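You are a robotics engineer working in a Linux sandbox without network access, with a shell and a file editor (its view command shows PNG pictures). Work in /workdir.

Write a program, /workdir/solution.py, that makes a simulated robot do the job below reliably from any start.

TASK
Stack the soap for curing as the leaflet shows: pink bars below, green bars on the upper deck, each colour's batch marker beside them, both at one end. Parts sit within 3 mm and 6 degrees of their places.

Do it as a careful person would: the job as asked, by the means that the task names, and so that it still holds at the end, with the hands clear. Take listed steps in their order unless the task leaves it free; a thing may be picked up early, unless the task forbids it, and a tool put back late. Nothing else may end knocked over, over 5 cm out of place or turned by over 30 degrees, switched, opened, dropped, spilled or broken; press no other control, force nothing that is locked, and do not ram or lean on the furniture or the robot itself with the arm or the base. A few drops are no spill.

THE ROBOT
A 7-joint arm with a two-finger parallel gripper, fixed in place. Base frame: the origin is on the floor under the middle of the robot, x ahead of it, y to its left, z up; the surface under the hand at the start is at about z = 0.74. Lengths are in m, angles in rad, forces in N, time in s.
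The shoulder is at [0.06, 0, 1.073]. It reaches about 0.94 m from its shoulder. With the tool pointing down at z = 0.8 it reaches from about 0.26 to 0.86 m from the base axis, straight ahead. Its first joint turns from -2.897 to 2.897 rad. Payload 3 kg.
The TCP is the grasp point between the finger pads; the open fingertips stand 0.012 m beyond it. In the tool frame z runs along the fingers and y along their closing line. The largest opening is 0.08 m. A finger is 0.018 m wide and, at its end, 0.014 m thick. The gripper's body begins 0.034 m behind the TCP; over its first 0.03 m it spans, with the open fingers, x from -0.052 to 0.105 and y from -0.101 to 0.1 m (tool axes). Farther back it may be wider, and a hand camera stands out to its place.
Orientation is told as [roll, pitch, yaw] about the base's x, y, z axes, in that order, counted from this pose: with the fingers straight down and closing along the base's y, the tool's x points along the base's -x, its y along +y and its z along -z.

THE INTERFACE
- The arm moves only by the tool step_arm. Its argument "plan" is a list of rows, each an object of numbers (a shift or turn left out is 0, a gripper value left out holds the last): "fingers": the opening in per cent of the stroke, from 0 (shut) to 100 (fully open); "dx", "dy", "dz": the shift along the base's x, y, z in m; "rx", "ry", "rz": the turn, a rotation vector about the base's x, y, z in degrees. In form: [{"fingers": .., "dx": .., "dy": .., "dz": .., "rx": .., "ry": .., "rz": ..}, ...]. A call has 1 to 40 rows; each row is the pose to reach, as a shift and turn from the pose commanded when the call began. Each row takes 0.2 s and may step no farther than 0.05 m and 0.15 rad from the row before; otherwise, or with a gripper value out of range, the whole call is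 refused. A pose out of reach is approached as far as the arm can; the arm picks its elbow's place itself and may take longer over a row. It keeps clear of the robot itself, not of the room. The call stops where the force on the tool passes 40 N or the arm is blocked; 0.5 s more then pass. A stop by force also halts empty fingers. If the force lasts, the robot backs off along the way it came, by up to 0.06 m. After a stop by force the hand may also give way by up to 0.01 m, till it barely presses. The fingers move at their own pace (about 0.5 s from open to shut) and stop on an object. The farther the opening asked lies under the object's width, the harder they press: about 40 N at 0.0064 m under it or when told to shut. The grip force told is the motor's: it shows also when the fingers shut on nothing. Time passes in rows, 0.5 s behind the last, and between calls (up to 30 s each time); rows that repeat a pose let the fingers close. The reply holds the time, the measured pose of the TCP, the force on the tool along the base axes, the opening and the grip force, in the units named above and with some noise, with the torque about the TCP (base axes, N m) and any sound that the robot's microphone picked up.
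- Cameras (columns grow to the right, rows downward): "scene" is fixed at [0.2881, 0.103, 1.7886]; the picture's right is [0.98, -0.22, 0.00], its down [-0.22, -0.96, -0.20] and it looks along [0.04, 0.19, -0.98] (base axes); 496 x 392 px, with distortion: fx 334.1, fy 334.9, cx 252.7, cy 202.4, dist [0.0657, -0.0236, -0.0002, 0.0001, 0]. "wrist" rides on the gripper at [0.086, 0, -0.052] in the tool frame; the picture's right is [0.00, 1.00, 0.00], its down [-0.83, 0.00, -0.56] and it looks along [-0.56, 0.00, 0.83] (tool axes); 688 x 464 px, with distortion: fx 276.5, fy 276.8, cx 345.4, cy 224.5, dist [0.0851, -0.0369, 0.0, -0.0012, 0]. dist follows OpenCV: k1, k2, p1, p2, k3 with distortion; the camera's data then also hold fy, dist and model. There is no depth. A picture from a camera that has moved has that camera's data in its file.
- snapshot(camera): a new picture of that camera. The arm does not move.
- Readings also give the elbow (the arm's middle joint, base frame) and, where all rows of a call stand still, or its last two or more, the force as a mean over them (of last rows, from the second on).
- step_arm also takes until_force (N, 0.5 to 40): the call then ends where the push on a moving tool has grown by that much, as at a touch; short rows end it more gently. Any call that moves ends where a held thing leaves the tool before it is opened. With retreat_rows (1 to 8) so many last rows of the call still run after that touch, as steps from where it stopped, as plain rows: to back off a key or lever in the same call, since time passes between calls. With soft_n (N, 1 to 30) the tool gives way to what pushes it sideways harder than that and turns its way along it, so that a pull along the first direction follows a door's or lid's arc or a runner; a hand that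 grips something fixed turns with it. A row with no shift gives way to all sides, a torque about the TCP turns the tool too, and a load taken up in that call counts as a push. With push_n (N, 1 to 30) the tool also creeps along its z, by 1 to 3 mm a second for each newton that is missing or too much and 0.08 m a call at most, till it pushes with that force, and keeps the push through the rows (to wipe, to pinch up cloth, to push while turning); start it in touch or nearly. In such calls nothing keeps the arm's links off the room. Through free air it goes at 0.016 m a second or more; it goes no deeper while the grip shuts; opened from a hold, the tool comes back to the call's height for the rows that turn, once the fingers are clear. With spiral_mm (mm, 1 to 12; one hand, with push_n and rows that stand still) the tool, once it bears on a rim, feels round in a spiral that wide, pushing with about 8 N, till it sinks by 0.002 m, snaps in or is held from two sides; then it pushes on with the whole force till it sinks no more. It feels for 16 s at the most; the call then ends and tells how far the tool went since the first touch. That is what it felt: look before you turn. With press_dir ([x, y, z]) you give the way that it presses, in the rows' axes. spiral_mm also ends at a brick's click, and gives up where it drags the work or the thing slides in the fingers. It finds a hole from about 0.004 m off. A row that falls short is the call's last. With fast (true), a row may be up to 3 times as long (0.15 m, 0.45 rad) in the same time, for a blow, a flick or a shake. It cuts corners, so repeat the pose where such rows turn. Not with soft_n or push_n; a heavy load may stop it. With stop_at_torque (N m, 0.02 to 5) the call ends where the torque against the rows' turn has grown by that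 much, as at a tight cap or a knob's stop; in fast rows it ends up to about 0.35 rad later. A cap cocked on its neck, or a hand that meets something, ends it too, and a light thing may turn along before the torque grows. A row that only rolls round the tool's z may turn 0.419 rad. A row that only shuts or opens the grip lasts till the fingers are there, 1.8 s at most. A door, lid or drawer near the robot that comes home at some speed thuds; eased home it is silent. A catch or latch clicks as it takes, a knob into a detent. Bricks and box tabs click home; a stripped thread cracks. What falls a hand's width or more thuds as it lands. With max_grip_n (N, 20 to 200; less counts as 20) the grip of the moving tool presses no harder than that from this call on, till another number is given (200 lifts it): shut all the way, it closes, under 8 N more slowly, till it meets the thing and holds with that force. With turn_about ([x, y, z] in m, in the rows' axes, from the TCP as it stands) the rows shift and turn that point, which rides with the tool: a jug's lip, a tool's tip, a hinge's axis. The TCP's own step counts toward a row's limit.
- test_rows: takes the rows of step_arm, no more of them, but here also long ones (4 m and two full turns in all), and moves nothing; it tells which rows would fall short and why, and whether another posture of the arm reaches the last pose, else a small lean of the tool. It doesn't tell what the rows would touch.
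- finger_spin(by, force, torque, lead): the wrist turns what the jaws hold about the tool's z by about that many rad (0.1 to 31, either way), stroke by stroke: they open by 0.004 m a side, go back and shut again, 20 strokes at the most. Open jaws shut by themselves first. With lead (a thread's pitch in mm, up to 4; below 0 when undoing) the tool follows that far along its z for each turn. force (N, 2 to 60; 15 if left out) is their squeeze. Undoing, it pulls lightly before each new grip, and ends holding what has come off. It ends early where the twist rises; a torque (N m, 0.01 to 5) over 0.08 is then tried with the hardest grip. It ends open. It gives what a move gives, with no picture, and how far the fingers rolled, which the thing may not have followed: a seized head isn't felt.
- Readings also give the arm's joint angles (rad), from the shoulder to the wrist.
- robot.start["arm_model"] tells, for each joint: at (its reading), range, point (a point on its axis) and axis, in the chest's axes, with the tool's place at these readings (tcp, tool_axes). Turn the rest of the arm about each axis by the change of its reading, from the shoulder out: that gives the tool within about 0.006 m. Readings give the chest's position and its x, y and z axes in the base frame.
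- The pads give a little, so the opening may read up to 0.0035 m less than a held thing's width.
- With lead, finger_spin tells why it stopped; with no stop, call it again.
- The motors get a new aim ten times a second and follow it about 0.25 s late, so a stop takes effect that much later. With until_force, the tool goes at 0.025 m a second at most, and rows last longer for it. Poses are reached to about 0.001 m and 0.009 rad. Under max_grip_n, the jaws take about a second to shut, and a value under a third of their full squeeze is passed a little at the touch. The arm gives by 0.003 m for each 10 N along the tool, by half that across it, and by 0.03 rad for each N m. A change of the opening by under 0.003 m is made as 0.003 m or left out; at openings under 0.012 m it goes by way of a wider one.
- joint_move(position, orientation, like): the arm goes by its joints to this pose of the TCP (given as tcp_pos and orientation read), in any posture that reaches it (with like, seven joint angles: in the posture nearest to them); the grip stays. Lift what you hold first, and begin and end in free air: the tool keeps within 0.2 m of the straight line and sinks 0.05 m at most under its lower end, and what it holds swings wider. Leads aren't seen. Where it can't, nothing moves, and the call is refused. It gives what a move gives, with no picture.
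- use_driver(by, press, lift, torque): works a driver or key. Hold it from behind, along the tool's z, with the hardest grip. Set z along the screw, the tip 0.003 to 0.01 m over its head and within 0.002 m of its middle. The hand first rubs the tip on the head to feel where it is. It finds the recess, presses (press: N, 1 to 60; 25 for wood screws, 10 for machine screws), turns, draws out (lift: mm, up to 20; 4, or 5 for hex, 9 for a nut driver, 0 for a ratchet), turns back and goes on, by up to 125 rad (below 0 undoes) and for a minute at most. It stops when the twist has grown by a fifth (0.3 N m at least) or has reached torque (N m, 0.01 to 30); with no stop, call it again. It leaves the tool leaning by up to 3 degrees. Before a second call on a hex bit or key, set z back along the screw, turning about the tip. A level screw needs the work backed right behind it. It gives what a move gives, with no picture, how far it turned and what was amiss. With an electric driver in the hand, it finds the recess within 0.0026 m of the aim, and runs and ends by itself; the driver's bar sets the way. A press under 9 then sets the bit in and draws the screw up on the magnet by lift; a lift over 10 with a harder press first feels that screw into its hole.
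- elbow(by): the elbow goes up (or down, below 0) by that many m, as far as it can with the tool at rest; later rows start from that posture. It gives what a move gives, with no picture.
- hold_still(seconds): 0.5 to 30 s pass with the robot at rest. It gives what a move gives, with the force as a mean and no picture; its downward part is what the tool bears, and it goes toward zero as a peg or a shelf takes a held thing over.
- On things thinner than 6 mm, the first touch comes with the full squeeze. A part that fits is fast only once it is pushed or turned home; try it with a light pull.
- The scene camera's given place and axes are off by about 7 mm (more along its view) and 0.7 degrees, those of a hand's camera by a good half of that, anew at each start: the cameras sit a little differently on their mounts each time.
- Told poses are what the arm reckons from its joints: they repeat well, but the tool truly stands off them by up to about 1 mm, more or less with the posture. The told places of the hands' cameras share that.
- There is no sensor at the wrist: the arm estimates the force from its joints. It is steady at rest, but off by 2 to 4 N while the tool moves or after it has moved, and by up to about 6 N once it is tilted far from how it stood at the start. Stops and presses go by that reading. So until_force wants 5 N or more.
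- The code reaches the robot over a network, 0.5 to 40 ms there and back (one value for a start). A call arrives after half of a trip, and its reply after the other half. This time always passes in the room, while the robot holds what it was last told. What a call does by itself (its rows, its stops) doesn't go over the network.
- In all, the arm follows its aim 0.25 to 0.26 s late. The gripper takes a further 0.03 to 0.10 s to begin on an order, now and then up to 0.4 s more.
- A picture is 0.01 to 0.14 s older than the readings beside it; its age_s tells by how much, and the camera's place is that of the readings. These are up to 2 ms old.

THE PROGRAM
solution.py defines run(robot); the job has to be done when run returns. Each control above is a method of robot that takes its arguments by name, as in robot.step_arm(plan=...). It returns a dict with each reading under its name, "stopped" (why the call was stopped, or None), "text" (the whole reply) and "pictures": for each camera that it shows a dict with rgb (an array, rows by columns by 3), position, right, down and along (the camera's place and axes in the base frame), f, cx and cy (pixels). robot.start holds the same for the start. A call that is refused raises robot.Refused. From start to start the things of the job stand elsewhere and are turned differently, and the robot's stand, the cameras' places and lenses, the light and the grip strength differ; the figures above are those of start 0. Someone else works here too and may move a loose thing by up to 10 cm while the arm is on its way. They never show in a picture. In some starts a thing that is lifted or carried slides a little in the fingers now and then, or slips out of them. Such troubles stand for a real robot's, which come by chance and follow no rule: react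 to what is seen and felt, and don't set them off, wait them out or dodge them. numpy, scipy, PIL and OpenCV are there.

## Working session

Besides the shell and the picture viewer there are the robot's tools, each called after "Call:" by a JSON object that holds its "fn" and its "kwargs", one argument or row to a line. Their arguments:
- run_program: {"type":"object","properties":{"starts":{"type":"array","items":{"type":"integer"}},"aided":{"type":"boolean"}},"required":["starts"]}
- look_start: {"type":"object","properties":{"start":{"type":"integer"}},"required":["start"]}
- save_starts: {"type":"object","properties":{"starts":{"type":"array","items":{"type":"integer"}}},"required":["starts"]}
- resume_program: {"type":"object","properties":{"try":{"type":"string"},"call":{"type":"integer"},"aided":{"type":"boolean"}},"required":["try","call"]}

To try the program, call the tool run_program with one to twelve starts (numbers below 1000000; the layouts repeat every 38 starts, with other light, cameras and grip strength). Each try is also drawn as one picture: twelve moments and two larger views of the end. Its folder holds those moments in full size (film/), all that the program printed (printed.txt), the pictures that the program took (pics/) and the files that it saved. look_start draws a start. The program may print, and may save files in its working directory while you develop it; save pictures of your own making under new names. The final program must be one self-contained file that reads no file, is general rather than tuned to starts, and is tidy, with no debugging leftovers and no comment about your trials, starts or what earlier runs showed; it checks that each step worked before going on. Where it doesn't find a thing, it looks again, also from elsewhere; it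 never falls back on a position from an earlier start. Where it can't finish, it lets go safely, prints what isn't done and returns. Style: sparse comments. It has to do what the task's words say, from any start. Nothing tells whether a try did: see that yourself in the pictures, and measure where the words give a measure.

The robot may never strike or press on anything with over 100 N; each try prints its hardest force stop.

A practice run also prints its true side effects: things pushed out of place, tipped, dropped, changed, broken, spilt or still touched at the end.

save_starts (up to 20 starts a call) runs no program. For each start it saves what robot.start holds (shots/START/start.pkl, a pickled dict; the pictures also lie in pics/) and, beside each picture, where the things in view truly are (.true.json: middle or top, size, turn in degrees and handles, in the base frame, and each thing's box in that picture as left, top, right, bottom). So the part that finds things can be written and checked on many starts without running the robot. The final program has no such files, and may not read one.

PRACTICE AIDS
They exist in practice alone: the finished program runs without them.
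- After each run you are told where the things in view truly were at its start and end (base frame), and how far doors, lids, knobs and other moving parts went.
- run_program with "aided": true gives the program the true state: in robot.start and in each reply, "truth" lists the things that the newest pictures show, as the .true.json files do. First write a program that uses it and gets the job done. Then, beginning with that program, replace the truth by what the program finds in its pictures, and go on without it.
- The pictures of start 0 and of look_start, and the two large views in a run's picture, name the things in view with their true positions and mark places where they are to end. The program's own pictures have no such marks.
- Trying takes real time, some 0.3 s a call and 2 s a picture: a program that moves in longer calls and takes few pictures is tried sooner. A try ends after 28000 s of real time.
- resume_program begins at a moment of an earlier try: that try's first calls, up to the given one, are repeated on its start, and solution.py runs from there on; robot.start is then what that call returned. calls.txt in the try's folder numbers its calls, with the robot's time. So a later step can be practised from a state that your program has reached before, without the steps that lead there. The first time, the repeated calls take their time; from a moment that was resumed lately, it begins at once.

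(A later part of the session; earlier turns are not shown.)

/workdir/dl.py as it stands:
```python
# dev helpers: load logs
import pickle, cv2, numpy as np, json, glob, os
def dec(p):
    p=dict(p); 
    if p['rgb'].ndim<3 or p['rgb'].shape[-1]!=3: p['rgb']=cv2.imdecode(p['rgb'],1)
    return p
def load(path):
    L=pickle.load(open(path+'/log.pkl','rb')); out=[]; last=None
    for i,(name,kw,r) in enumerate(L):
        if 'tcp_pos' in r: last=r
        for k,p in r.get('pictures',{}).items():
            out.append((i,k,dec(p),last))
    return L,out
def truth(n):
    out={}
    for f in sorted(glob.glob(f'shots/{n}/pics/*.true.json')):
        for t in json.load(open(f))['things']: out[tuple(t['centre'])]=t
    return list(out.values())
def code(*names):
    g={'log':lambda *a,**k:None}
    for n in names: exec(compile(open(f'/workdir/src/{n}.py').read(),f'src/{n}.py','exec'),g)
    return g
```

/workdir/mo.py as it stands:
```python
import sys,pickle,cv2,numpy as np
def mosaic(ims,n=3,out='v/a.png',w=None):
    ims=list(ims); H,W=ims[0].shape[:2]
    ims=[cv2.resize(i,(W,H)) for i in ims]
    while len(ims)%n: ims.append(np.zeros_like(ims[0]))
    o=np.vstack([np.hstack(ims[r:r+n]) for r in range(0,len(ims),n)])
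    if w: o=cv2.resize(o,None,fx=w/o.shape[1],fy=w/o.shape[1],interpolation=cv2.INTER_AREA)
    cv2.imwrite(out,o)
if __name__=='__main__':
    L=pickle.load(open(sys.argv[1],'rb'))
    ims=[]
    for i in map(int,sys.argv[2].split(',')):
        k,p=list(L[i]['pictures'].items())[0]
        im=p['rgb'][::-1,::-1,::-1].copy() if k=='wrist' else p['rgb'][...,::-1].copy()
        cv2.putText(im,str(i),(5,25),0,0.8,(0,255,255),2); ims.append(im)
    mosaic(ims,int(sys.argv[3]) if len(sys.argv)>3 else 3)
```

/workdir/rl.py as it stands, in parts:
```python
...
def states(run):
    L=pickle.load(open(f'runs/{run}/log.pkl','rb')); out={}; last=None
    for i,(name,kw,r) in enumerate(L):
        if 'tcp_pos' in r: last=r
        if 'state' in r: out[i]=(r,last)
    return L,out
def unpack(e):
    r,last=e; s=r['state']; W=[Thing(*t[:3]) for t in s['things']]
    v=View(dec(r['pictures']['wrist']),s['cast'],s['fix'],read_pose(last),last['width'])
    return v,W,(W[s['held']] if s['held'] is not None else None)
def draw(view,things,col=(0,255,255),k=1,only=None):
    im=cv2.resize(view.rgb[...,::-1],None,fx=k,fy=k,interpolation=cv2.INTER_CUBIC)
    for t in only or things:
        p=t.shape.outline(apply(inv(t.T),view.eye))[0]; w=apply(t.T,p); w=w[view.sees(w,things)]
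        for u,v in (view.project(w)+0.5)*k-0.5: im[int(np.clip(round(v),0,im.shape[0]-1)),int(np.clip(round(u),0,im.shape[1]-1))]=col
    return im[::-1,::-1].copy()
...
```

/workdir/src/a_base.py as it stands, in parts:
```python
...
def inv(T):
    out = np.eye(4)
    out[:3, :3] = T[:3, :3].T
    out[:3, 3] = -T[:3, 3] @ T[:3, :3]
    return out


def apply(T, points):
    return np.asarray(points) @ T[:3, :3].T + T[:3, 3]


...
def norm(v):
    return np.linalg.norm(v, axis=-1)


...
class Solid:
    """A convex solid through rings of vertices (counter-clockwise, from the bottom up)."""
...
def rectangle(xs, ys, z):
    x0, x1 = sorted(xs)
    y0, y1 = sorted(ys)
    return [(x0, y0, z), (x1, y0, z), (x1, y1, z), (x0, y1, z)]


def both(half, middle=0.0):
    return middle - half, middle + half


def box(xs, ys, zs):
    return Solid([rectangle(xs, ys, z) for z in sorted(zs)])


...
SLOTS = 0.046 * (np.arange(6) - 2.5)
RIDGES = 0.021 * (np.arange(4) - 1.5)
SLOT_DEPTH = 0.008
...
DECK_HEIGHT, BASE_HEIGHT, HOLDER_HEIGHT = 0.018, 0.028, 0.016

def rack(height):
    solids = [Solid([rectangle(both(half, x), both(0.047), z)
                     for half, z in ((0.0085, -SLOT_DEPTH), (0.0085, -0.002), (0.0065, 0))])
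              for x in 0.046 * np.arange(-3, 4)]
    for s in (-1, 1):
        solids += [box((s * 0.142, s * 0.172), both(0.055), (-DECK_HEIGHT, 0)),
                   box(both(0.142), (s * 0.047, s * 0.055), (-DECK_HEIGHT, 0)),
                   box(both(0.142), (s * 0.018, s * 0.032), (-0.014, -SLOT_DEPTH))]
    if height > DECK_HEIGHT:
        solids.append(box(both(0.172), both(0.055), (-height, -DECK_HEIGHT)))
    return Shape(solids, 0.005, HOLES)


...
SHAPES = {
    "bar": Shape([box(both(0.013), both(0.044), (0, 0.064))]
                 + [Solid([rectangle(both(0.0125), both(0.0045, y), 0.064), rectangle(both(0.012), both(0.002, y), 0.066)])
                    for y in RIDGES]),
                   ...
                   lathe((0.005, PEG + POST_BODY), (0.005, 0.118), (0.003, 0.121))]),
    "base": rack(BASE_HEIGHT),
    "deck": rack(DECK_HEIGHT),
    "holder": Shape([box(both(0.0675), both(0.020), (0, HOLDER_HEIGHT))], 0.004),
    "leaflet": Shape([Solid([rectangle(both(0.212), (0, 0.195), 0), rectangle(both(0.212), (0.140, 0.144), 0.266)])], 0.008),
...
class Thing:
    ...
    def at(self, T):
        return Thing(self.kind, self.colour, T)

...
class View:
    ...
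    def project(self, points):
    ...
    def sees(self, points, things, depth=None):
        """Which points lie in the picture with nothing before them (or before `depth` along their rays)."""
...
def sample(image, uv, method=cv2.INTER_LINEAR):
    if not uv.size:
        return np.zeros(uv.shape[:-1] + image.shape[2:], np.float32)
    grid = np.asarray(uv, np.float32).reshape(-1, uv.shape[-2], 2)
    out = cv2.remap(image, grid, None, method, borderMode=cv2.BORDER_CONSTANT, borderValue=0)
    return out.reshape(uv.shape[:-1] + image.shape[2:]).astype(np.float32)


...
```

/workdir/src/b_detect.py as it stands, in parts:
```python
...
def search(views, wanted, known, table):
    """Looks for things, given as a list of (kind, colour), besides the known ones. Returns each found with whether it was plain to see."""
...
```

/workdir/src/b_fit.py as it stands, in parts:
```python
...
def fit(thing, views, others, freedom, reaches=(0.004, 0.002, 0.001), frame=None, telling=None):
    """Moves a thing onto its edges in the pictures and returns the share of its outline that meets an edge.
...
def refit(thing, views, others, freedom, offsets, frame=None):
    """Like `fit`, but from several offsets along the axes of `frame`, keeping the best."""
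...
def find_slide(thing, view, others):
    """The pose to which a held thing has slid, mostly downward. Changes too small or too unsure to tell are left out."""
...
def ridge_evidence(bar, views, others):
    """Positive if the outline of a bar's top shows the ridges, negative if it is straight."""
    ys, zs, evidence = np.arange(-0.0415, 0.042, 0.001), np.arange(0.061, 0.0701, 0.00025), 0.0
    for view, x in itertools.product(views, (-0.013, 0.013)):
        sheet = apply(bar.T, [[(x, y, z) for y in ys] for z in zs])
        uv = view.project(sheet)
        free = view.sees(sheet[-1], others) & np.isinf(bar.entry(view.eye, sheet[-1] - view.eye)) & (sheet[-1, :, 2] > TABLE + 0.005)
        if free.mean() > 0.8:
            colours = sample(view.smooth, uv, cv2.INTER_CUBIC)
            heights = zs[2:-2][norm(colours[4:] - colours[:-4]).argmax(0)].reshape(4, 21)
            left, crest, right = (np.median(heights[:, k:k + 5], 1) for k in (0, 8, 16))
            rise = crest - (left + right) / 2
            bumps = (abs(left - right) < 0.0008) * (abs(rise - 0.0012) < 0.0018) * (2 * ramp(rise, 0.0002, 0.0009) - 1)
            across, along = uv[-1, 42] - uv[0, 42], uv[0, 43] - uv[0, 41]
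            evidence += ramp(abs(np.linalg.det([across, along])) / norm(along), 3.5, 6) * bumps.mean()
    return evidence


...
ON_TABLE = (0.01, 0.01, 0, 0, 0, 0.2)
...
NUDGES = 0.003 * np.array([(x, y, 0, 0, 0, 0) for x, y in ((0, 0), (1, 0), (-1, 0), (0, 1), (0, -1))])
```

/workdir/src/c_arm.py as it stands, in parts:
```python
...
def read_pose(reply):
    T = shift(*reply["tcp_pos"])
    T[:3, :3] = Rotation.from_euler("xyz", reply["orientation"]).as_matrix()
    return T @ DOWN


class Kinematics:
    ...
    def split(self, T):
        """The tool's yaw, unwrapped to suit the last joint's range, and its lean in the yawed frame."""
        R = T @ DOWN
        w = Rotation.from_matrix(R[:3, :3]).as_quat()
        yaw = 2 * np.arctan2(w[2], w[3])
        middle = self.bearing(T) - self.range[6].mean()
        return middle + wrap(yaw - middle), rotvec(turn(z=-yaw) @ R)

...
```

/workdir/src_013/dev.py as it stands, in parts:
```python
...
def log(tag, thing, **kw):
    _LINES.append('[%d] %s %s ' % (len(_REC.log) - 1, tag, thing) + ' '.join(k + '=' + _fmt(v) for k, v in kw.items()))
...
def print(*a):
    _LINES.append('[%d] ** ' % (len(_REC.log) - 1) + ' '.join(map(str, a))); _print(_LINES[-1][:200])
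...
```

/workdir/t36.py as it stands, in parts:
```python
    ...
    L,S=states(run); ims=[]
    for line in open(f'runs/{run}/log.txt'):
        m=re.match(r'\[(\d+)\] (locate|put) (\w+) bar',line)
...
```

View /workdir/v/a.png

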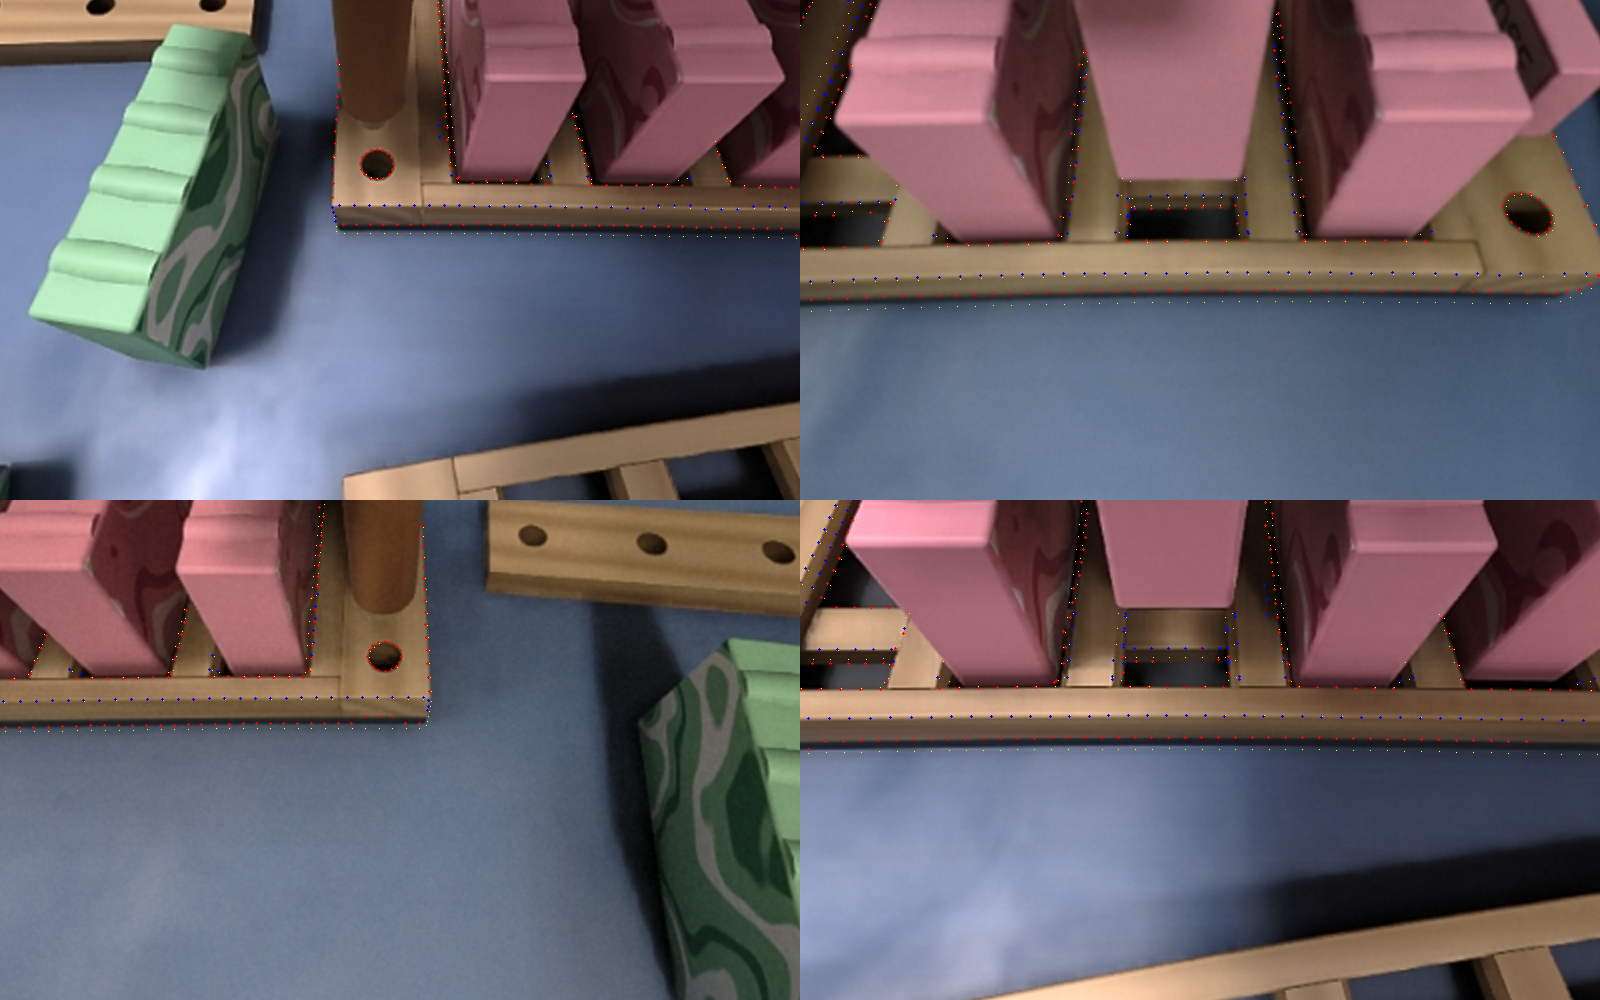

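```bash
cd /workdir; python - <<'E'
import re
p='src/a_base.py'; s=open(p).read()
s=s.replace('def rack(height):','def rack():').replace('''    if height > DECK_HEIGHT:
        solids.append(box(both(0.172), both(0.055), (-height, -DECK_HEIGHT)))
''','')
s=s.replace('''    "base": rack(BASE_HEIGHT),
    "deck": rack(DECK_HEIGHT),
''','''    "base": rack(),
    "deck": rack(),
''')
open(p,'w').write(s)
E
cat > t42.py <<'E'
from rl import *
import re
for run in sys.argv[1:]:
    L,S=states(run); k0=[k for k in sorted(S) if len(S[k][0]['state']['things'])>20][0]
    T0=S[k0][0]['state']['things'][0][2]; out=[]
    for line in open(f'runs/{run}/log.txt'):
        m=re.match(r'\[(\d+)\] locate base',line)
        if not m: continue
        v,W,h=unpack(S[int(m[1])]); b=[t for t in W if t.kind=='base'][0]; oth=[t for t in W if t is not b]
        D=T0@inv(b.T)
        st=S[int(m[1])][0]['state']['things']
        for t,e in zip(W,st):
            if e[3]: t.T=D@t.T
        b.T=T0
        same,moved=b.at(T0),b.at(T0)
        kept=fit(same,[v],oth,(0.0002,0.0002,0.0002,0.002,0.002,0.002),(0.002,0.001)); best=refit(moved,[v],oth,ON_TABLE,NUDGES)
        d=1000*(inv(T0)@moved.T)[:2,3]
        out.append('%.2f/%.2f(%.1f %.1f)'%(kept,best,*d))
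    print(run,' '.join(out).replace('0.','.'),flush=True)
E
python t42.py 014_start54 014_start49 014_start43 014_start47 014_start40 014_start57
```

```text
014_start54 .49/.60(.8 -.2) .63/.62(-.4 .3) .60/.68(-.5 .2) .60/.62(.4 -.0) .75/.78(-.3 -.1) .81/.82(-.2 -.0) .28/.54(1.0 .4) .79/.82(-.1 -.1) .67/.75(.2 -1.2) .87/.90(.2 -.4) .69/.87(.6 -.0) .67/.81(1.0 -.0)
014_start49 .77/.80(-.1 .7) .65/.73(-.2 .1) .72/.73(-.3 .1) .71/.73(-.2 .2) .53/.72(-.3 .4) .68/.78(-.4 .5) .74/.79(-.2 .5) .91/.92(-.1 .2) .66/.78(-.0 .7) .84/.82(-.0 .2) .80/.80(-.1 .3)
014_start43 .84/.82(-.1 .2) .82/.81(.0 -.1) .53/.71(-.5 .5) .65/.68(-.2 .4) .69/.75(-.3 .3) .54/.62(-.0 .6) .73/.67(.0 .2) .52/.60(-.2 .7) .73/.73(-.0 .4) .62/.72(-.2 -.9) .75/.79(-.0 -.1) .86/.87(-.4 .2)
014_start47 .65/.69(-.4 -.2) .58/.66(-.6 -.1) .64/.71(-.7 .2) .69/.69(-.3 .0) .64/.70(-.0 .3) .66/.67(-.4 .0) .73/.71(-.1 .1) .70/.73(.1 1.1) .81/.75(-.2 .1) .73/.63(-.1 .4)
014_start40 .72/.80(.0 .6) .63/.68(-.7 -.2) .67/.70(-.6 .2) .70/.70(-.5 .0) .67/.74(-.1 .4) .69/.76(-.7 .3) .77/.84(-.5 .3) .72/.79(-.2 -.2) .82/.83(-.5 -.1) .78/.77(-.2 .0) .85/.87(-.2 -.3)
014_start57 .70/.68(-.1 .2) .71/.70(-.2 -.0) .75/.76(-.3 .2) .73/.74(-.4 .0) .61/.62(.1 -.2) .78/.80(-.4 -.1) .67/.68(-.4 .0) .64/.78(-.5 -.4) .64/.74(-.2 .1) .65/.69(-.2 -.3) .68/.83(-.6 .6)
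```

```bash
cd /workdir; cat > t43.py <<'E'
from rl import *
from mo import mosaic
ims=[]
run=sys.argv[1]; L,S=states(run)
for i in map(int,sys.argv[2].split(',')):
    v,W,h=unpack(S[i]); oth=[t for t in W if t is not h]
    im=draw(v,W,k=2,only=[h])
    h.T=find_slide(h,v,oth); im2=draw(v,W,(0,0,255),k=2,only=[h]); m=(im2==(0,0,255)).all(-1); im[m]=(0,0,255)
    cv2.putText(im,str(i),(305,25),0,0.8,(0,255,255),2)
    ims.append(im[:,300:1076])
mosaic(ims,len(ims))
E
python t43.py 014_start54 353,382
```

```text
(no output)
```

View /workdir/v/a.png

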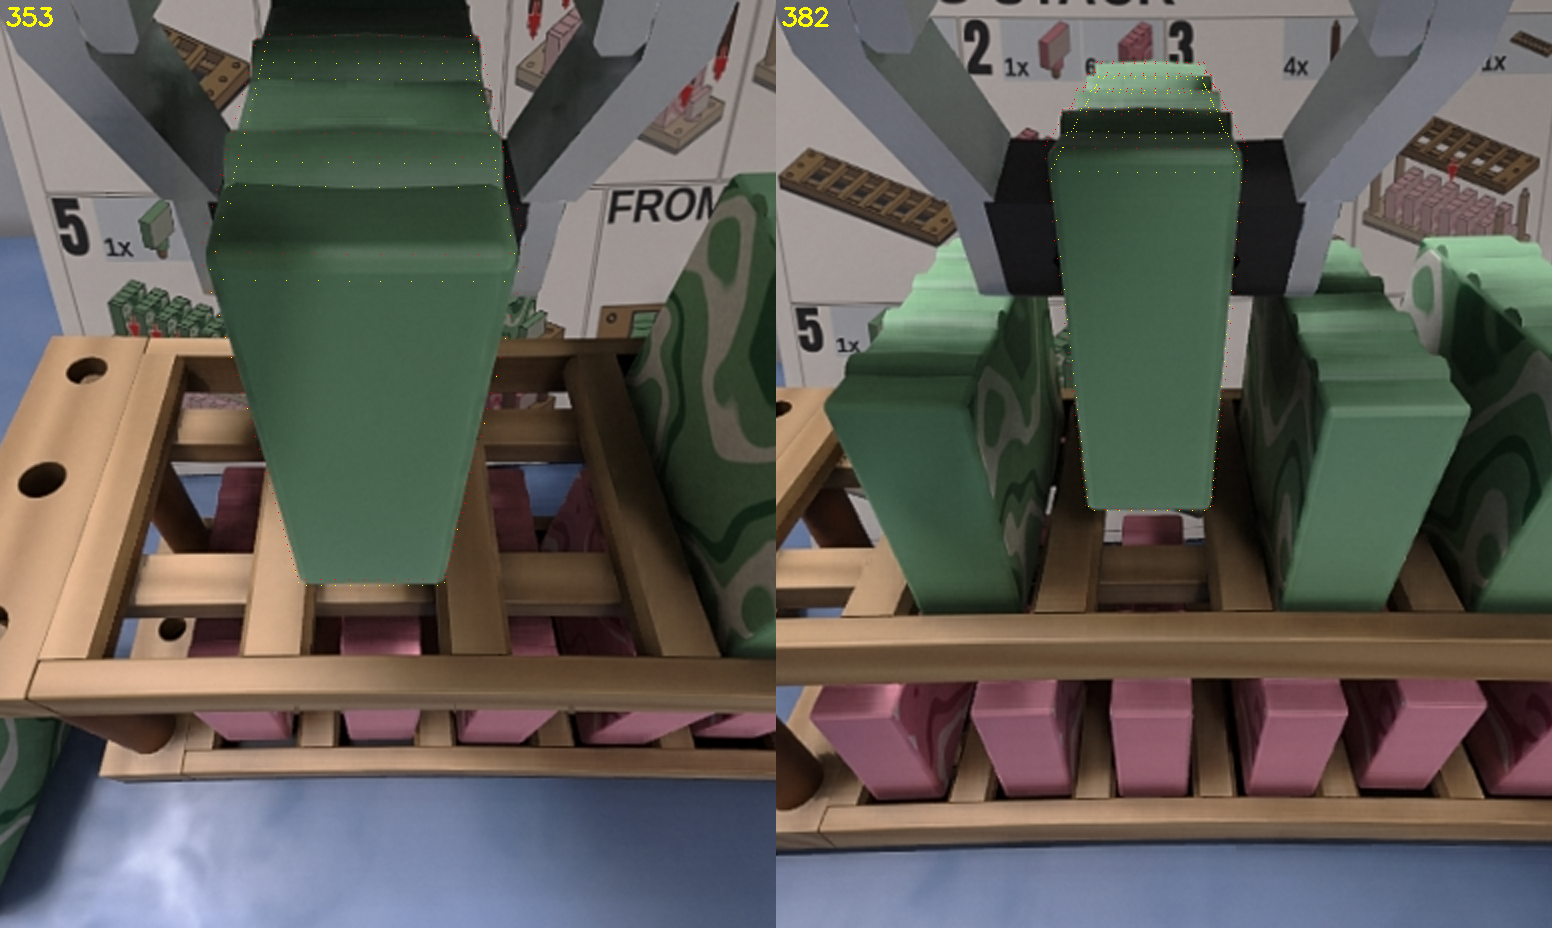

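```bash
cd /workdir; cat > t44.py <<'E'
import re,glob,numpy as np
for f in sorted(glob.glob('runs/014*/log.txt')):
    g=None; out={}
    for l in open(f):
        m=re.search(r'grip (\w+) bar .*lean=([\d.]+) at=\((.*)\)',l)
        if m: g=(m[1][0],round(float(m[2])),m[3].split()[1][:-2],m[3].split()[2][:-2])
        m=re.search(r'load \w+ bar first=([\d.]+) sup=([\d.]+) d=\((.*?)\) r=\((.*?)\)',l)
        if m and g: d=m[3].split(); out.setdefault(g,[]).append(f'{d[0]},{d[2]},{m[4].split()[1]}'); g=None
    print(f[8:16],'; '.join(f'{k[0]}{k[1]}/{k[2]}/{k[3]}: '+' '.join(v) for k,v in out.items()))
E
python t44.py; grep -h "down .* bar" runs/014*/log.txt | grep -o "short=[-0-9.]*" | cut -c7- | sort -n | tr '\n' ' '
```

```text
_start40 p0/0/44: -0.8,-1.7,-0.1 1.8,-1.3,-1.3; p0/-24/44: -0.4,-1.1,0.1; p0/0/57: -0.7,-1.8,-0.0 0.2,-1.2,0.4; p0/12/57: 1.1,-1.6,-0.3; g0/0/44: 0.4,-1.1,1.0 0.1,-1.1,-0.0 0.7,-1.5,-0.3; g0/0/57: 0.7,-1.5,-0.0; g0/12/57: 1.2,-1.4,-0.5; g0/24/57: 0.2,-0.5,0.2
_start43 p0/24/44: -0.2,-0.5,0.8; p0/0/44: 0.4,-0.5,2.0; p0/-24/44: -0.7,-1.3,-0.1; p0/0/57: 0.2,-1.2,0.1 -0.6,-1.2,0.2; p0/-12/57: -1.3,-1.1,0.2; g0/0/44: -0.5,-0.3,1.4 1.1,-0.5,1.1 0.4,-0.3,2.2; g0/0/57: 0.8,-1.0,-1.0 -0.7,-0.9,0.8; g0/12/57: 0.0,-1.5,1.2; g15/35/57: 2.4,-2.5,0.4
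_start46 p15/24/44: 2.5,-2.8,-0.0; p0/12/44: 0.5,-0.9,0.0; p0/24/44: 3.1,-1.0,-1.8; p0/0/57: -0.1,-1.0,-1.0 1.4,-1.8,-0.4; p0/12/57: -0.5,-2.0,0.5; g0/0/44: 0.5,-0.8,-0.1 1.1,-0.8,0.8 1.1,-1.3,-0.1; g0/0/57: -1.1,-0.9,0.4 1.0,-1.0,-0.7; g15/35/57: 1.8,-2.3,0.0
_start47 p0/0/44: 0.1,-0.6,0.8 0.4,20.9,-0.7 0.7,-0.6,0.2; p0/0/57: -1.0,-1.5,-0.1 0.2,-1.5,0.0 0.2,-1.4,-0.1; g0/0/44: -0.3,-1.3,0.7
_start49 p0/0/44: -0.5,-1.1,0.6 -0.3,-0.8,3.5; p0/24/44: 0.8,-0.8,0.8; p0/0/57: 0.5,-0.5,-0.2 1.5,-0.9,0.0; p0/-12/57: -0.3,-0.1,-0.0; g0/0/57: 0.5,-1.1,-0.1 -0.1,-1.1,0.8 -0.3,-0.8,0.4; g0/0/44: -0.0,-1.1,1.3 -0.2,-0.7,-0.1 1.0,-0.6,1.2; g0/-12/57: -0.3,-0.8,1.4
_start53 p0/0/44: -0.6,-0.8,0.1; p0/12/44: 0.3,-0.8,4.1; p0/-24/44: -0.4,-0.4,-0.2; p0/0/57: -1.2,-1.0,0.2 0.0,-1.0,1.4 1.0,-1.3,-0.6; g15/24/57: 0.9,0.5,-2.3; g0/0/44: 0.0,-0.8,-0.2 1.1,-1.6,-0.3 0.0,19.6,-1.9; g0/0/57: 0.9,-1.2,-0.1 1.2,-1.2,-0.3; g15/35/57: 3.8,-2.5,-0.1
_start54 p0/-12/44: -0.2,26.8,-4.1; p0/0/44: 0.3,-1.6,2.3 -0.6,-2.1,1.1; p0/0/57: -1.0,-1.9,0.6; p0/24/57: 0.4,-1.5,0.6; p0/12/57: 2.6,-1.9,-0.7; g0/0/44: 0.9,-1.5,-0.6 1.5,-1.6,0.0 0.8,-1.5,2.0 1.7,-2.5,-2.0; g0/0/57: -0.6,-1.5,0.4; g15/35/57: 2.9,-3.2,0.3
_start57 p0/0/44: -0.1,-0.7,1.4 1.1,-0.3,0.9; p0/24/44: 1.4,-1.4,-0.8; p0/-12/57: -0.3,-1.2,-0.1; p0/-35/57: 1.3,-1.0,-0.2; g0/0/44: 0.1,-0.9,1.8 0.4,-0.9,3.3 -0.6,-1.1,3.1 -0.7,-0.9,2.6; g0/-12/44: 1.0,-1.2,0.2; p15/20/33: -1.0,-0.8,0.8; p15/24/57: -0.3,1.4,0.1; p0/0/57: 1.1,-1.5,-0.3; g0/12/57: -0.1,-1.6,1.3; g0/0/57: 1.1,-1.4,-0.6; g15/35/57: 2.4,-2.7,0.3
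-2.63 -0.97 -0.60 -0.30 -0.30 -0.30 -0.30 -0.30 -0.20 -0.20 -0.20 -0.20 -0.20 -0.20 -0.20 -0.20 -0.10 -0.10 -0.10 -0.10 -0.10 -0.10 -0.10 -0.10 -0.10 -0.10 -0.10 -0.10 -0.10 -0.10 -0.10 -0.10 -0.00 -0.00 -0.00 -0.00 -0.00 0.00 0.00 0.00 0.00 0.00 0.00 0.00 0.00 0.00 0.00 0.00 0.00 0.10 0.10 0.10 0.10 0.10 0.10 0.10 0.10 0.10 0.10 0.10 0.10 0.10 0.10 0.14 0.20 0.20 0.20 0.20 0.20 0.20 0.20 0.20 0.20 0.20 0.21 0.30 0.30 0.40 0.50 0.50 0.50 0.82 0.89 1.00 1.19 1.33 1.38 1.39 1.53 1.68 2.03 2.07 2.15 2.15 2.17 2.18 2.25 2.27 2.38 2.38 2.38 2.71 2.71 2.71 2.79 2.79 2.79 2.88 2.88 2.88 3.10 3.10 3.10 7.40 
```

```bash
cd /workdir; cat > t45.py <<'E'
from rl import *
from mo import mosaic
import glob
tiles=[]
ys,zs=np.arange(-0.05,0.05,0.0002),np.arange(0.075,-0.006,-0.0002)
for run in ('014_start54','014_start40','014_start57','014_start46'):
    L,S=states(run); C=[]
    for i in sorted(S):
        if len(S[i][0]['state']['things'])<21 or S[i][0]['state']['held'] is not None: continue
        v,W,h=unpack(S[i])
        for t in W:
            if t.kind!='bar' or not t.upright: continue
            e=apply(inv(t.T),v.eye); x=0.013*np.sign(e[0]); s=e-(x,0,0.064); d=norm(s)
            face=apply(t.T,[(x,y,z) for y in(-.043,0,.043) for z in (0.01,.03,.063)])
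            if abs(s[0])/d>0.6 and v.sees(face,[o for o in W if o is not t]).all(): C.append((d/abs(s[0])*d,i,W.index(t),x))
    for _,i,k,x in sorted(C)[:2]:
        v,W,h=unpack(S[i]); t=W[k]; fit(t,[v],[o for o in W if o is not t],ON_TABLE)
        Y,Z=np.meshgrid(ys,zs); P=apply(t.T,np.stack([np.full(Y.shape,x),Y,Z],-1))
        im=sample(v.rgb,v.project(P),cv2.INTER_CUBIC).astype(np.uint8)[...,::-1].copy()
        im=np.clip(im*(160/np.percentile(im,95)),0,255).astype(np.uint8)
        for z in (0,0.064,0.066,0.068): im[int(round((0.075-z)/0.0002)),::6]=(0,255,255)
        for y in (-.044,.044): im[::6,int(round((y+.05)/0.0002))]=(0,255,255)
        tiles.append(im)
mosaic(tiles,3)
E
python t45.py
```

```text
(no output)
```

View /workdir/v/a.png

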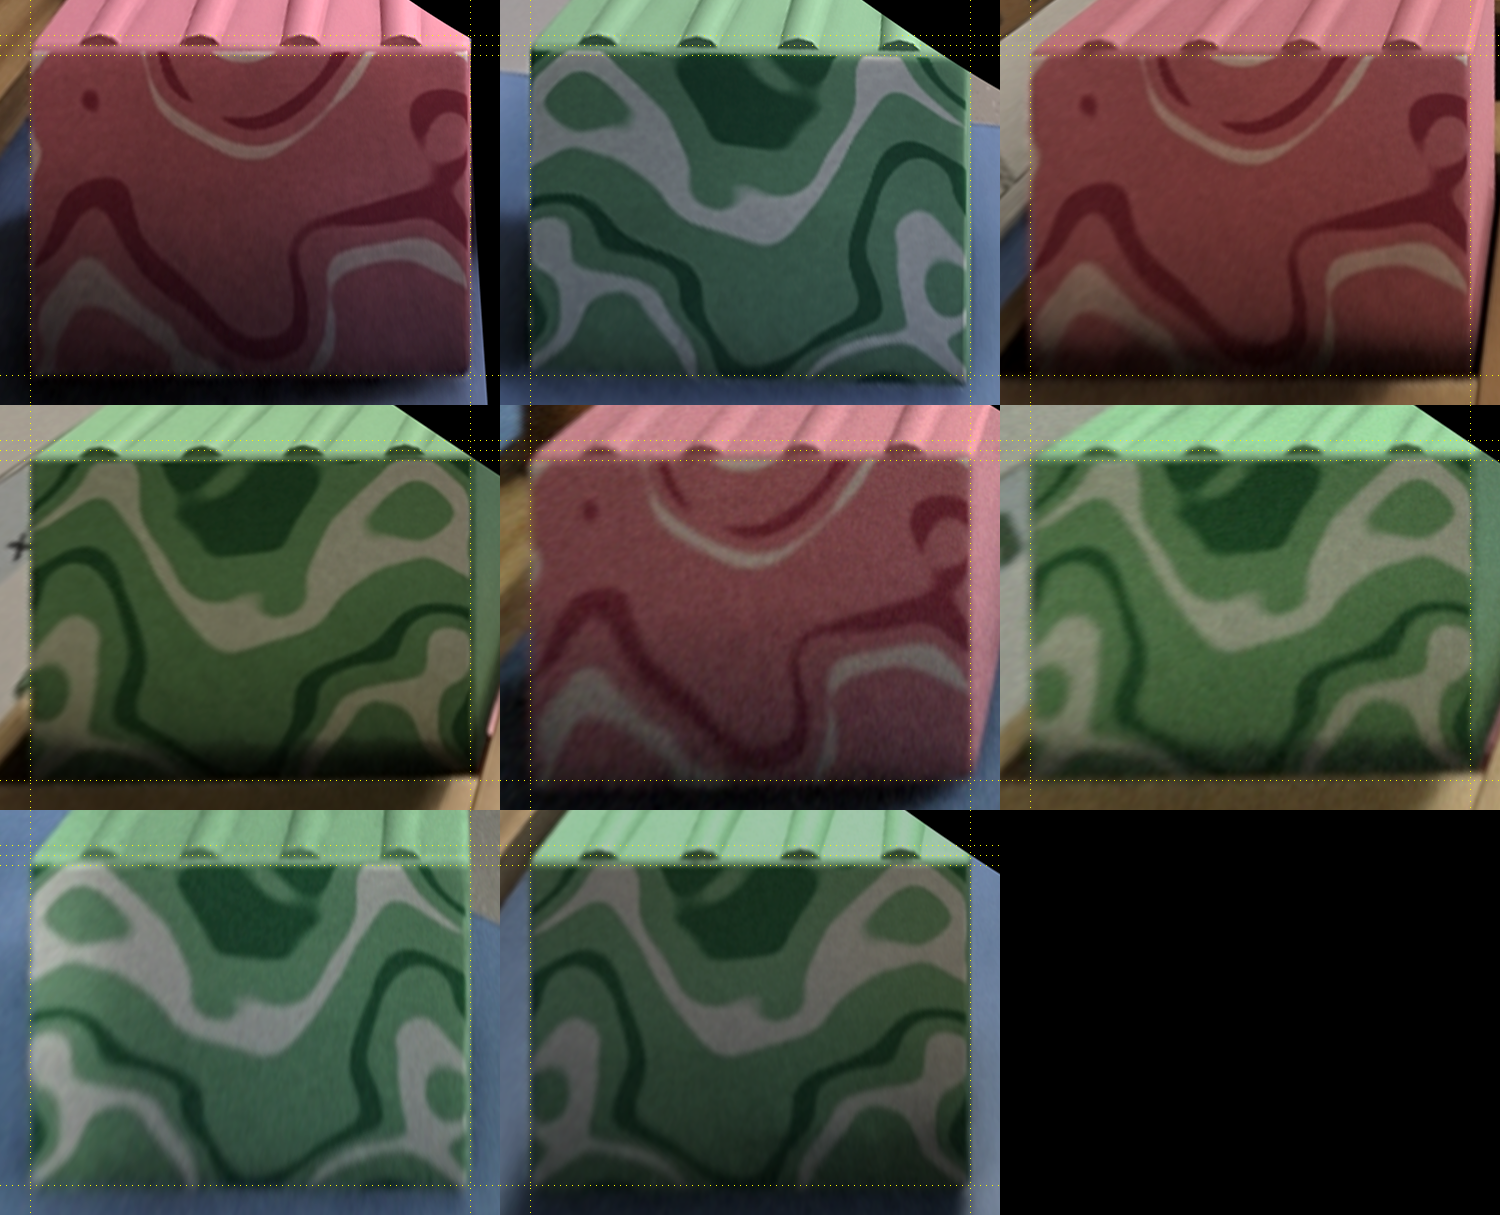

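```bash
cd /workdir; cat t39.py | head -30; python - <<'E'
p='src/a_base.py'; s=open(p).read()
s=s.replace('RIDGES = 0.021 *','RIDGES = 0.020 *')
s=s.replace('''(0, 0.064))]
                 + [Solid([rectangle(both(0.0125), both(0.0045, y), 0.064), rectangle(both(0.012), both(0.002, y), 0.066)])''','''(0, 0.0655))]
                 + [Solid([rectangle(both(0.012), both(0.004, y), 0.0655), rectangle(both(0.0118), both(0.0015, y), 0.0675)])''')
open(p,'w').write(s)
p='src/b_fit.py'; s=open(p).read()
s=s.replace('np.arange(-0.0415, 0.042, 0.001), np.arange(0.061, 0.0701, 0.00025)','np.arange(-0.0395, 0.04, 0.001), np.arange(0.062, 0.0711, 0.00025)')
s=s.replace('.reshape(4, 21)','.reshape(4, 20)').replace('heights[:, k:k + 5]','heights[:, k:k + 4]')
s=s.replace('uv[-1, 42] - uv[0, 42], uv[0, 43] - uv[0, 41]','uv[-1, 40] - uv[0, 40], uv[0, 41] - uv[0, 39]')
open(p,'w').write(s)
E
cat > t46.py <<'E'
from rl import *
import re
import rl
lines=[]
for run in sys.argv[1:]:
    L,S=states(run); out=[]; g=None
    for l in open(f'runs/{run}/log.txt'):
        m=re.search(r'grip (\w+) bar .*lean=([\d.]+) at=\((.*)\)',l)
        if m: g=(round(float(m[2])),m[3].split()[1][:-2],m[3].split()[2][:-2])
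        m=re.match(r'\[(\d+)\] load \w+ bar',l)
        if m and g:
            v,W,h=unpack(S[int(m[1])]); got={}
            find_slide.__globals__['log']=lambda tag,t,**k: got.update(k)
            find_slide(h,v,[t for t in W if t is not h])
            out.append('%d/%s/%s:%.2f>%.2f(%.1f,%.1f,%.1f)'%(*g,got['first'],got['sup'],got['d'][0],got['d'][2],got['r'][1])); g=None
    print(run[4:],' '.join(out).replace('0.','.'),flush=True)
E
python t46.py 014_start54 014_start46 & python t46.py 014_start53 014_start57; wait
```

```text
from rl import *
R=[]
for run in sys.argv[1:]:
    L,S=states(run)
    for i in sorted(S)[9::1 if '57' in run else 3]:
        v,W,h=unpack(S[i])
        for t in W:
            if t.kind=='bar' and t is not h and norm(t.centre-v.eye)<0.33:
                others=[o for o in W if o is not t]
                if filling(t,[v],others)[1]>0.7 and fit(t,[v],others,ON_TABLE)>0.5:
                    o=t.at(t.T@shift(z=0.066)@turn(y=np.pi)); fit(o,[v],others,ON_TABLE,(0.002,0.001))
                    a,b=ridge_evidence(t,[v],others),ridge_evidence(o,[v],others)
                    special=not t.upright 
                    if special: print(run,i,np.round(t.centre,3),np.round(t.T[2,:3],1),'%.2f %.2f'%(a,b))
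                    elif a or b: R.append((a,b))
R=np.array(R); print(len(R),np.round(np.percentile(R[:,0],[0,2,5,10,25,50,75,100]),2),(R[:,1]!=0).sum(),np.round(np.percentile(R[R[:,1]!=0,1],[0,50,100]),2) if (R[:,1]!=0).any() else '')
start54 0/-12/44:.74>.74(-.2,.1,.2) 0/0/44:.67>.69(.4,-.9,.8) 0/0/44:.68>.68(-.9,-.4,.6) 0/0/57:.79>.79(-.7,-.2,.2) 0/24/57:.82>.83(-.3,.1,.0) 0/12/57:.80>.80(.8,-.6,.6) 0/0/44:.65>.73(1.9,-.0,-.8) 0/0/44:.68>.73(1.6,-.2,.5) 0/0/44:.71>.73(.9,.0,.2) 0/0/44:.76>.76(-.9,-.2,.9) 0/0/57:.85>.86(-.7,-.1,.6) 15/35/57:.86>.90(1.8,-1.5,-.1)
start53 0/0/44:.69>.73(-.1,.8,.4) 0/12/44:.51>.65(1.5,.7,-.5) 0/-24/44:.66>.71(-.4,1.0,-.3) 0/0/57:.75>.75(-1.0,.7,.1) 0/0/57:.69>.69(.2,.6,1.0) 0/0/57:.75>.78(.5,.5,-.7) 15/24/57:.79>.79(-.4,-.4,.2) 0/0/44:.71>.79(.0,.7,.3) 0/0/44:.65>.68(.4,.1,.1) 0/0/44:.70>.70(-.2,.1,.1) 0/0/57:.75>.75(-.2,.3,.6) 0/0/57:.75>.75(-.2,.3,.5) 15/35/57:.76>.89(2.6,-.9,-.2)
start46 15/24/44:.70>.80(1.4,-1.2,-.3) 0/12/44:.75>.75(-.6,.3,.7) 0/24/44:.76>.82(2.2,.2,-1.2) 0/0/57:.86>.86(-.1,.5,-.9) 0/0/57:.78>.80(1.3,-.2,-.4) 0/12/57:.84>.84(-.3,-.3,.3) 0/0/44:.82>.88(.6,.8,.3) 0/0/44:.75>.80(1.0,.8,-.0) 0/0/44:.73>.81(.6,.5,-.2) 0/0/57:.85>.88(-1.1,.6,.4) 0/0/57:.86>.86(.1,.5,-.2) 15/35/57:.95>.95(-.2,-.5,-.2)
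start57 0/0/44:.71>.79(.4,.2,-.2) 0/24/44:.76>.83(-.1,.6,-.9) 0/0/44:.68>.68(.9,.9,.7) 0/-12/57:.84>.83(.0,.3,-.4) 0/-35/57:.69>.73(1.3,.4,-.8) 0/0/44:.75>.75(.0,.5,1.0) 0/-12/44:.78>.79(.8,.5,.3) 15/20/33:.81>.94(-.3,.5,.3) 15/24/57:.37>.38(-.1,2.8,-.1) 0/0/57:.77>.78(.6,.1,-.5) 0/0/44:.64>.77(.9,.5,.4) 0/0/44:.75>.84(-1.1,.1,2.0) 0/0/44:.68>.70(-.4,.7,.3) 0/12/57:.90>.90(-.1,.3,.5) 0/0/57:.82>.83(-.1,.1,-.1) 15/35/57:.94>.94(.2,-.7,-.0)
```

```bash
cd /workdir; cat > t47.py <<'E'
from rl import *
import re
R=[]
for run in sys.argv[1:]:
    L,S=states(run); g=None; first=None
    k0=[k for k in sorted(S) if len(S[k][0]['state']['things'])>20][0]
    for l in open(f'runs/{run}/log.txt'):
        m=re.search(r'grip (\w+) bar .*lean=([\d.]+) at=\((.*)\)',l)
        if m: g=(round(float(m[2])),m[3].split()[1][:-2],m[3].split()[2][:-2]); first=None
        m=re.match(r'\[(\d+)\] load \w+ bar',l)
        if m and g and first is None:
            v,W,h=unpack(S[int(m[1])]); got={}; k=W.index(h); H=inv(v.tool)@h.T
            find_slide.__globals__['log']=lambda tag,t,**k: got.update(k)
            find_slide(h,v,[t for t in W if t is not h]); first=dict(got)
        m=re.match(r'\[(\d+)\] put \w+ bar',l)
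        if m and g and first:
            i=int(m[1]); v,W,_=unpack(S[i]); t=W[k]; fit(t,[v],[o for o in W if o is not t],ON_TABLE)
            tool=read_pose(L[i-2][2]); nominal=tool@H
            x=tool[:3,0]*(1,1,0); x/=norm(x)
            R.append((first['d'][0],first['r'][1],1000*(t.centre-apply(nominal,t.shape.centre))@x,1000*(apply(t.T,(0,0,0))-nominal[:3,3])[2],first['d'][2]))
            print(run[4:],g,np.round(R[-1],1),'%.2f %.2f'%(first['first'],first['sup'])) if abs(R[-1][0])>1.3 or abs(R[-1][2])>1.3 else None; g=None
R=np.array(R); print(len(R),np.round(np.corrcoef(R.T),2)[2],R.mean(0).round(2),R.std(0).round(2))
E
python t47.py 014_start54 014_start46 014_start40 014_start43 & python t47.py 014_start53 014_start57 014_start49 014_start47; wait
```

```text
start53 (0, '12', '44') [ 1.5 -0.5 -0.4 -2.3  0.7] 0.51 0.65
start53 (0, '0', '57') [0.2 1.  2.  0.1 0.6] 0.69 0.69
start53 (15, '24', '57') [-0.4  0.2 -1.5 -1.4 -0.4] 0.79 0.79
start53 (15, '35', '57') [ 2.6 -0.2  2.  -0.  -0.9] 0.76 0.89
start57 (0, '0', '44') [0.  1.  1.7 0.3 0.5] 0.75 0.75
start57 (0, '-12', '44') [0.8 0.3 1.5 0.1 0.5] 0.78 0.79
start57 (15, '24', '57') [-0.1 -0.1  1.9  2.4  2.8] 0.37 0.38
start57 (0, '0', '44') [-0.4  0.3 -1.4 -1.3  0.7] 0.68 0.70
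start49 (0, '0', '57') [0.7 0.3 1.8 0.1 0.6] 0.86 0.86
start49 (0, '0', '44') [-0.7  0.7 -1.6 -0.1  0.3] 0.86 0.86
start49 (0, '0', '44') [-0.2  1.2 -1.4  0.2  0.9] 0.76 0.86
start47 (0, '0', '44') [0.4 0.1 1.3 0.1 0.8] 0.71 0.78
49 [ 0.47 -0.09  1.    0.12 -0.02] [ 0.08  0.21  0.1  -0.56  0.91] [0.65 0.57 0.93 3.16 3.14]
start54 (0, '12', '57') [ 0.8  0.6  1.4  0.1 -0.6] 0.80 0.80
start54 (0, '0', '44') [ 1.9 -0.8  1.6 -0.  -0. ] 0.65 0.73
start54 (0, '0', '44') [ 1.6  0.5  0.2 -0.3 -0.2] 0.68 0.73
start54 (15, '35', '57') [ 1.8 -0.1 -0.1 -0.6 -1.5] 0.86 0.90
start46 (15, '24', '44') [ 1.4 -0.3  0.3  0.1 -1.2] 0.70 0.80
start46 (0, '24', '44') [ 2.2 -1.2  2.1  0.2  0.2] 0.76 0.82
start46 (0, '0', '44') [ 1.  -0.   1.8  0.1  0.8] 0.75 0.80
start40 (0, '0', '44') [-0.4 -0.2 -2.   0.3  0.1] 0.85 0.87
start40 (0, '0', '44') [ 0.7 -0.4  1.4  0.2  0.4] 0.77 0.83
start43 (0, '0', '44') [ 0.3  0.8  1.6 -0.9  0.8] 0.65 0.65
start43 (0, '0', '57') [-1.4  0.7 -0.5 -0.1  0.6] 0.81 0.82
start43 (15, '35', '57') [ 1.4  0.1  0.3 -0.5 -0.9] 0.87 0.90
49 [ 0.57 -0.07  1.   -0.08 -0.01] [ 0.16  0.1   0.27 -0.09  0.15] [0.81 0.48 0.8  0.35 0.56]
```

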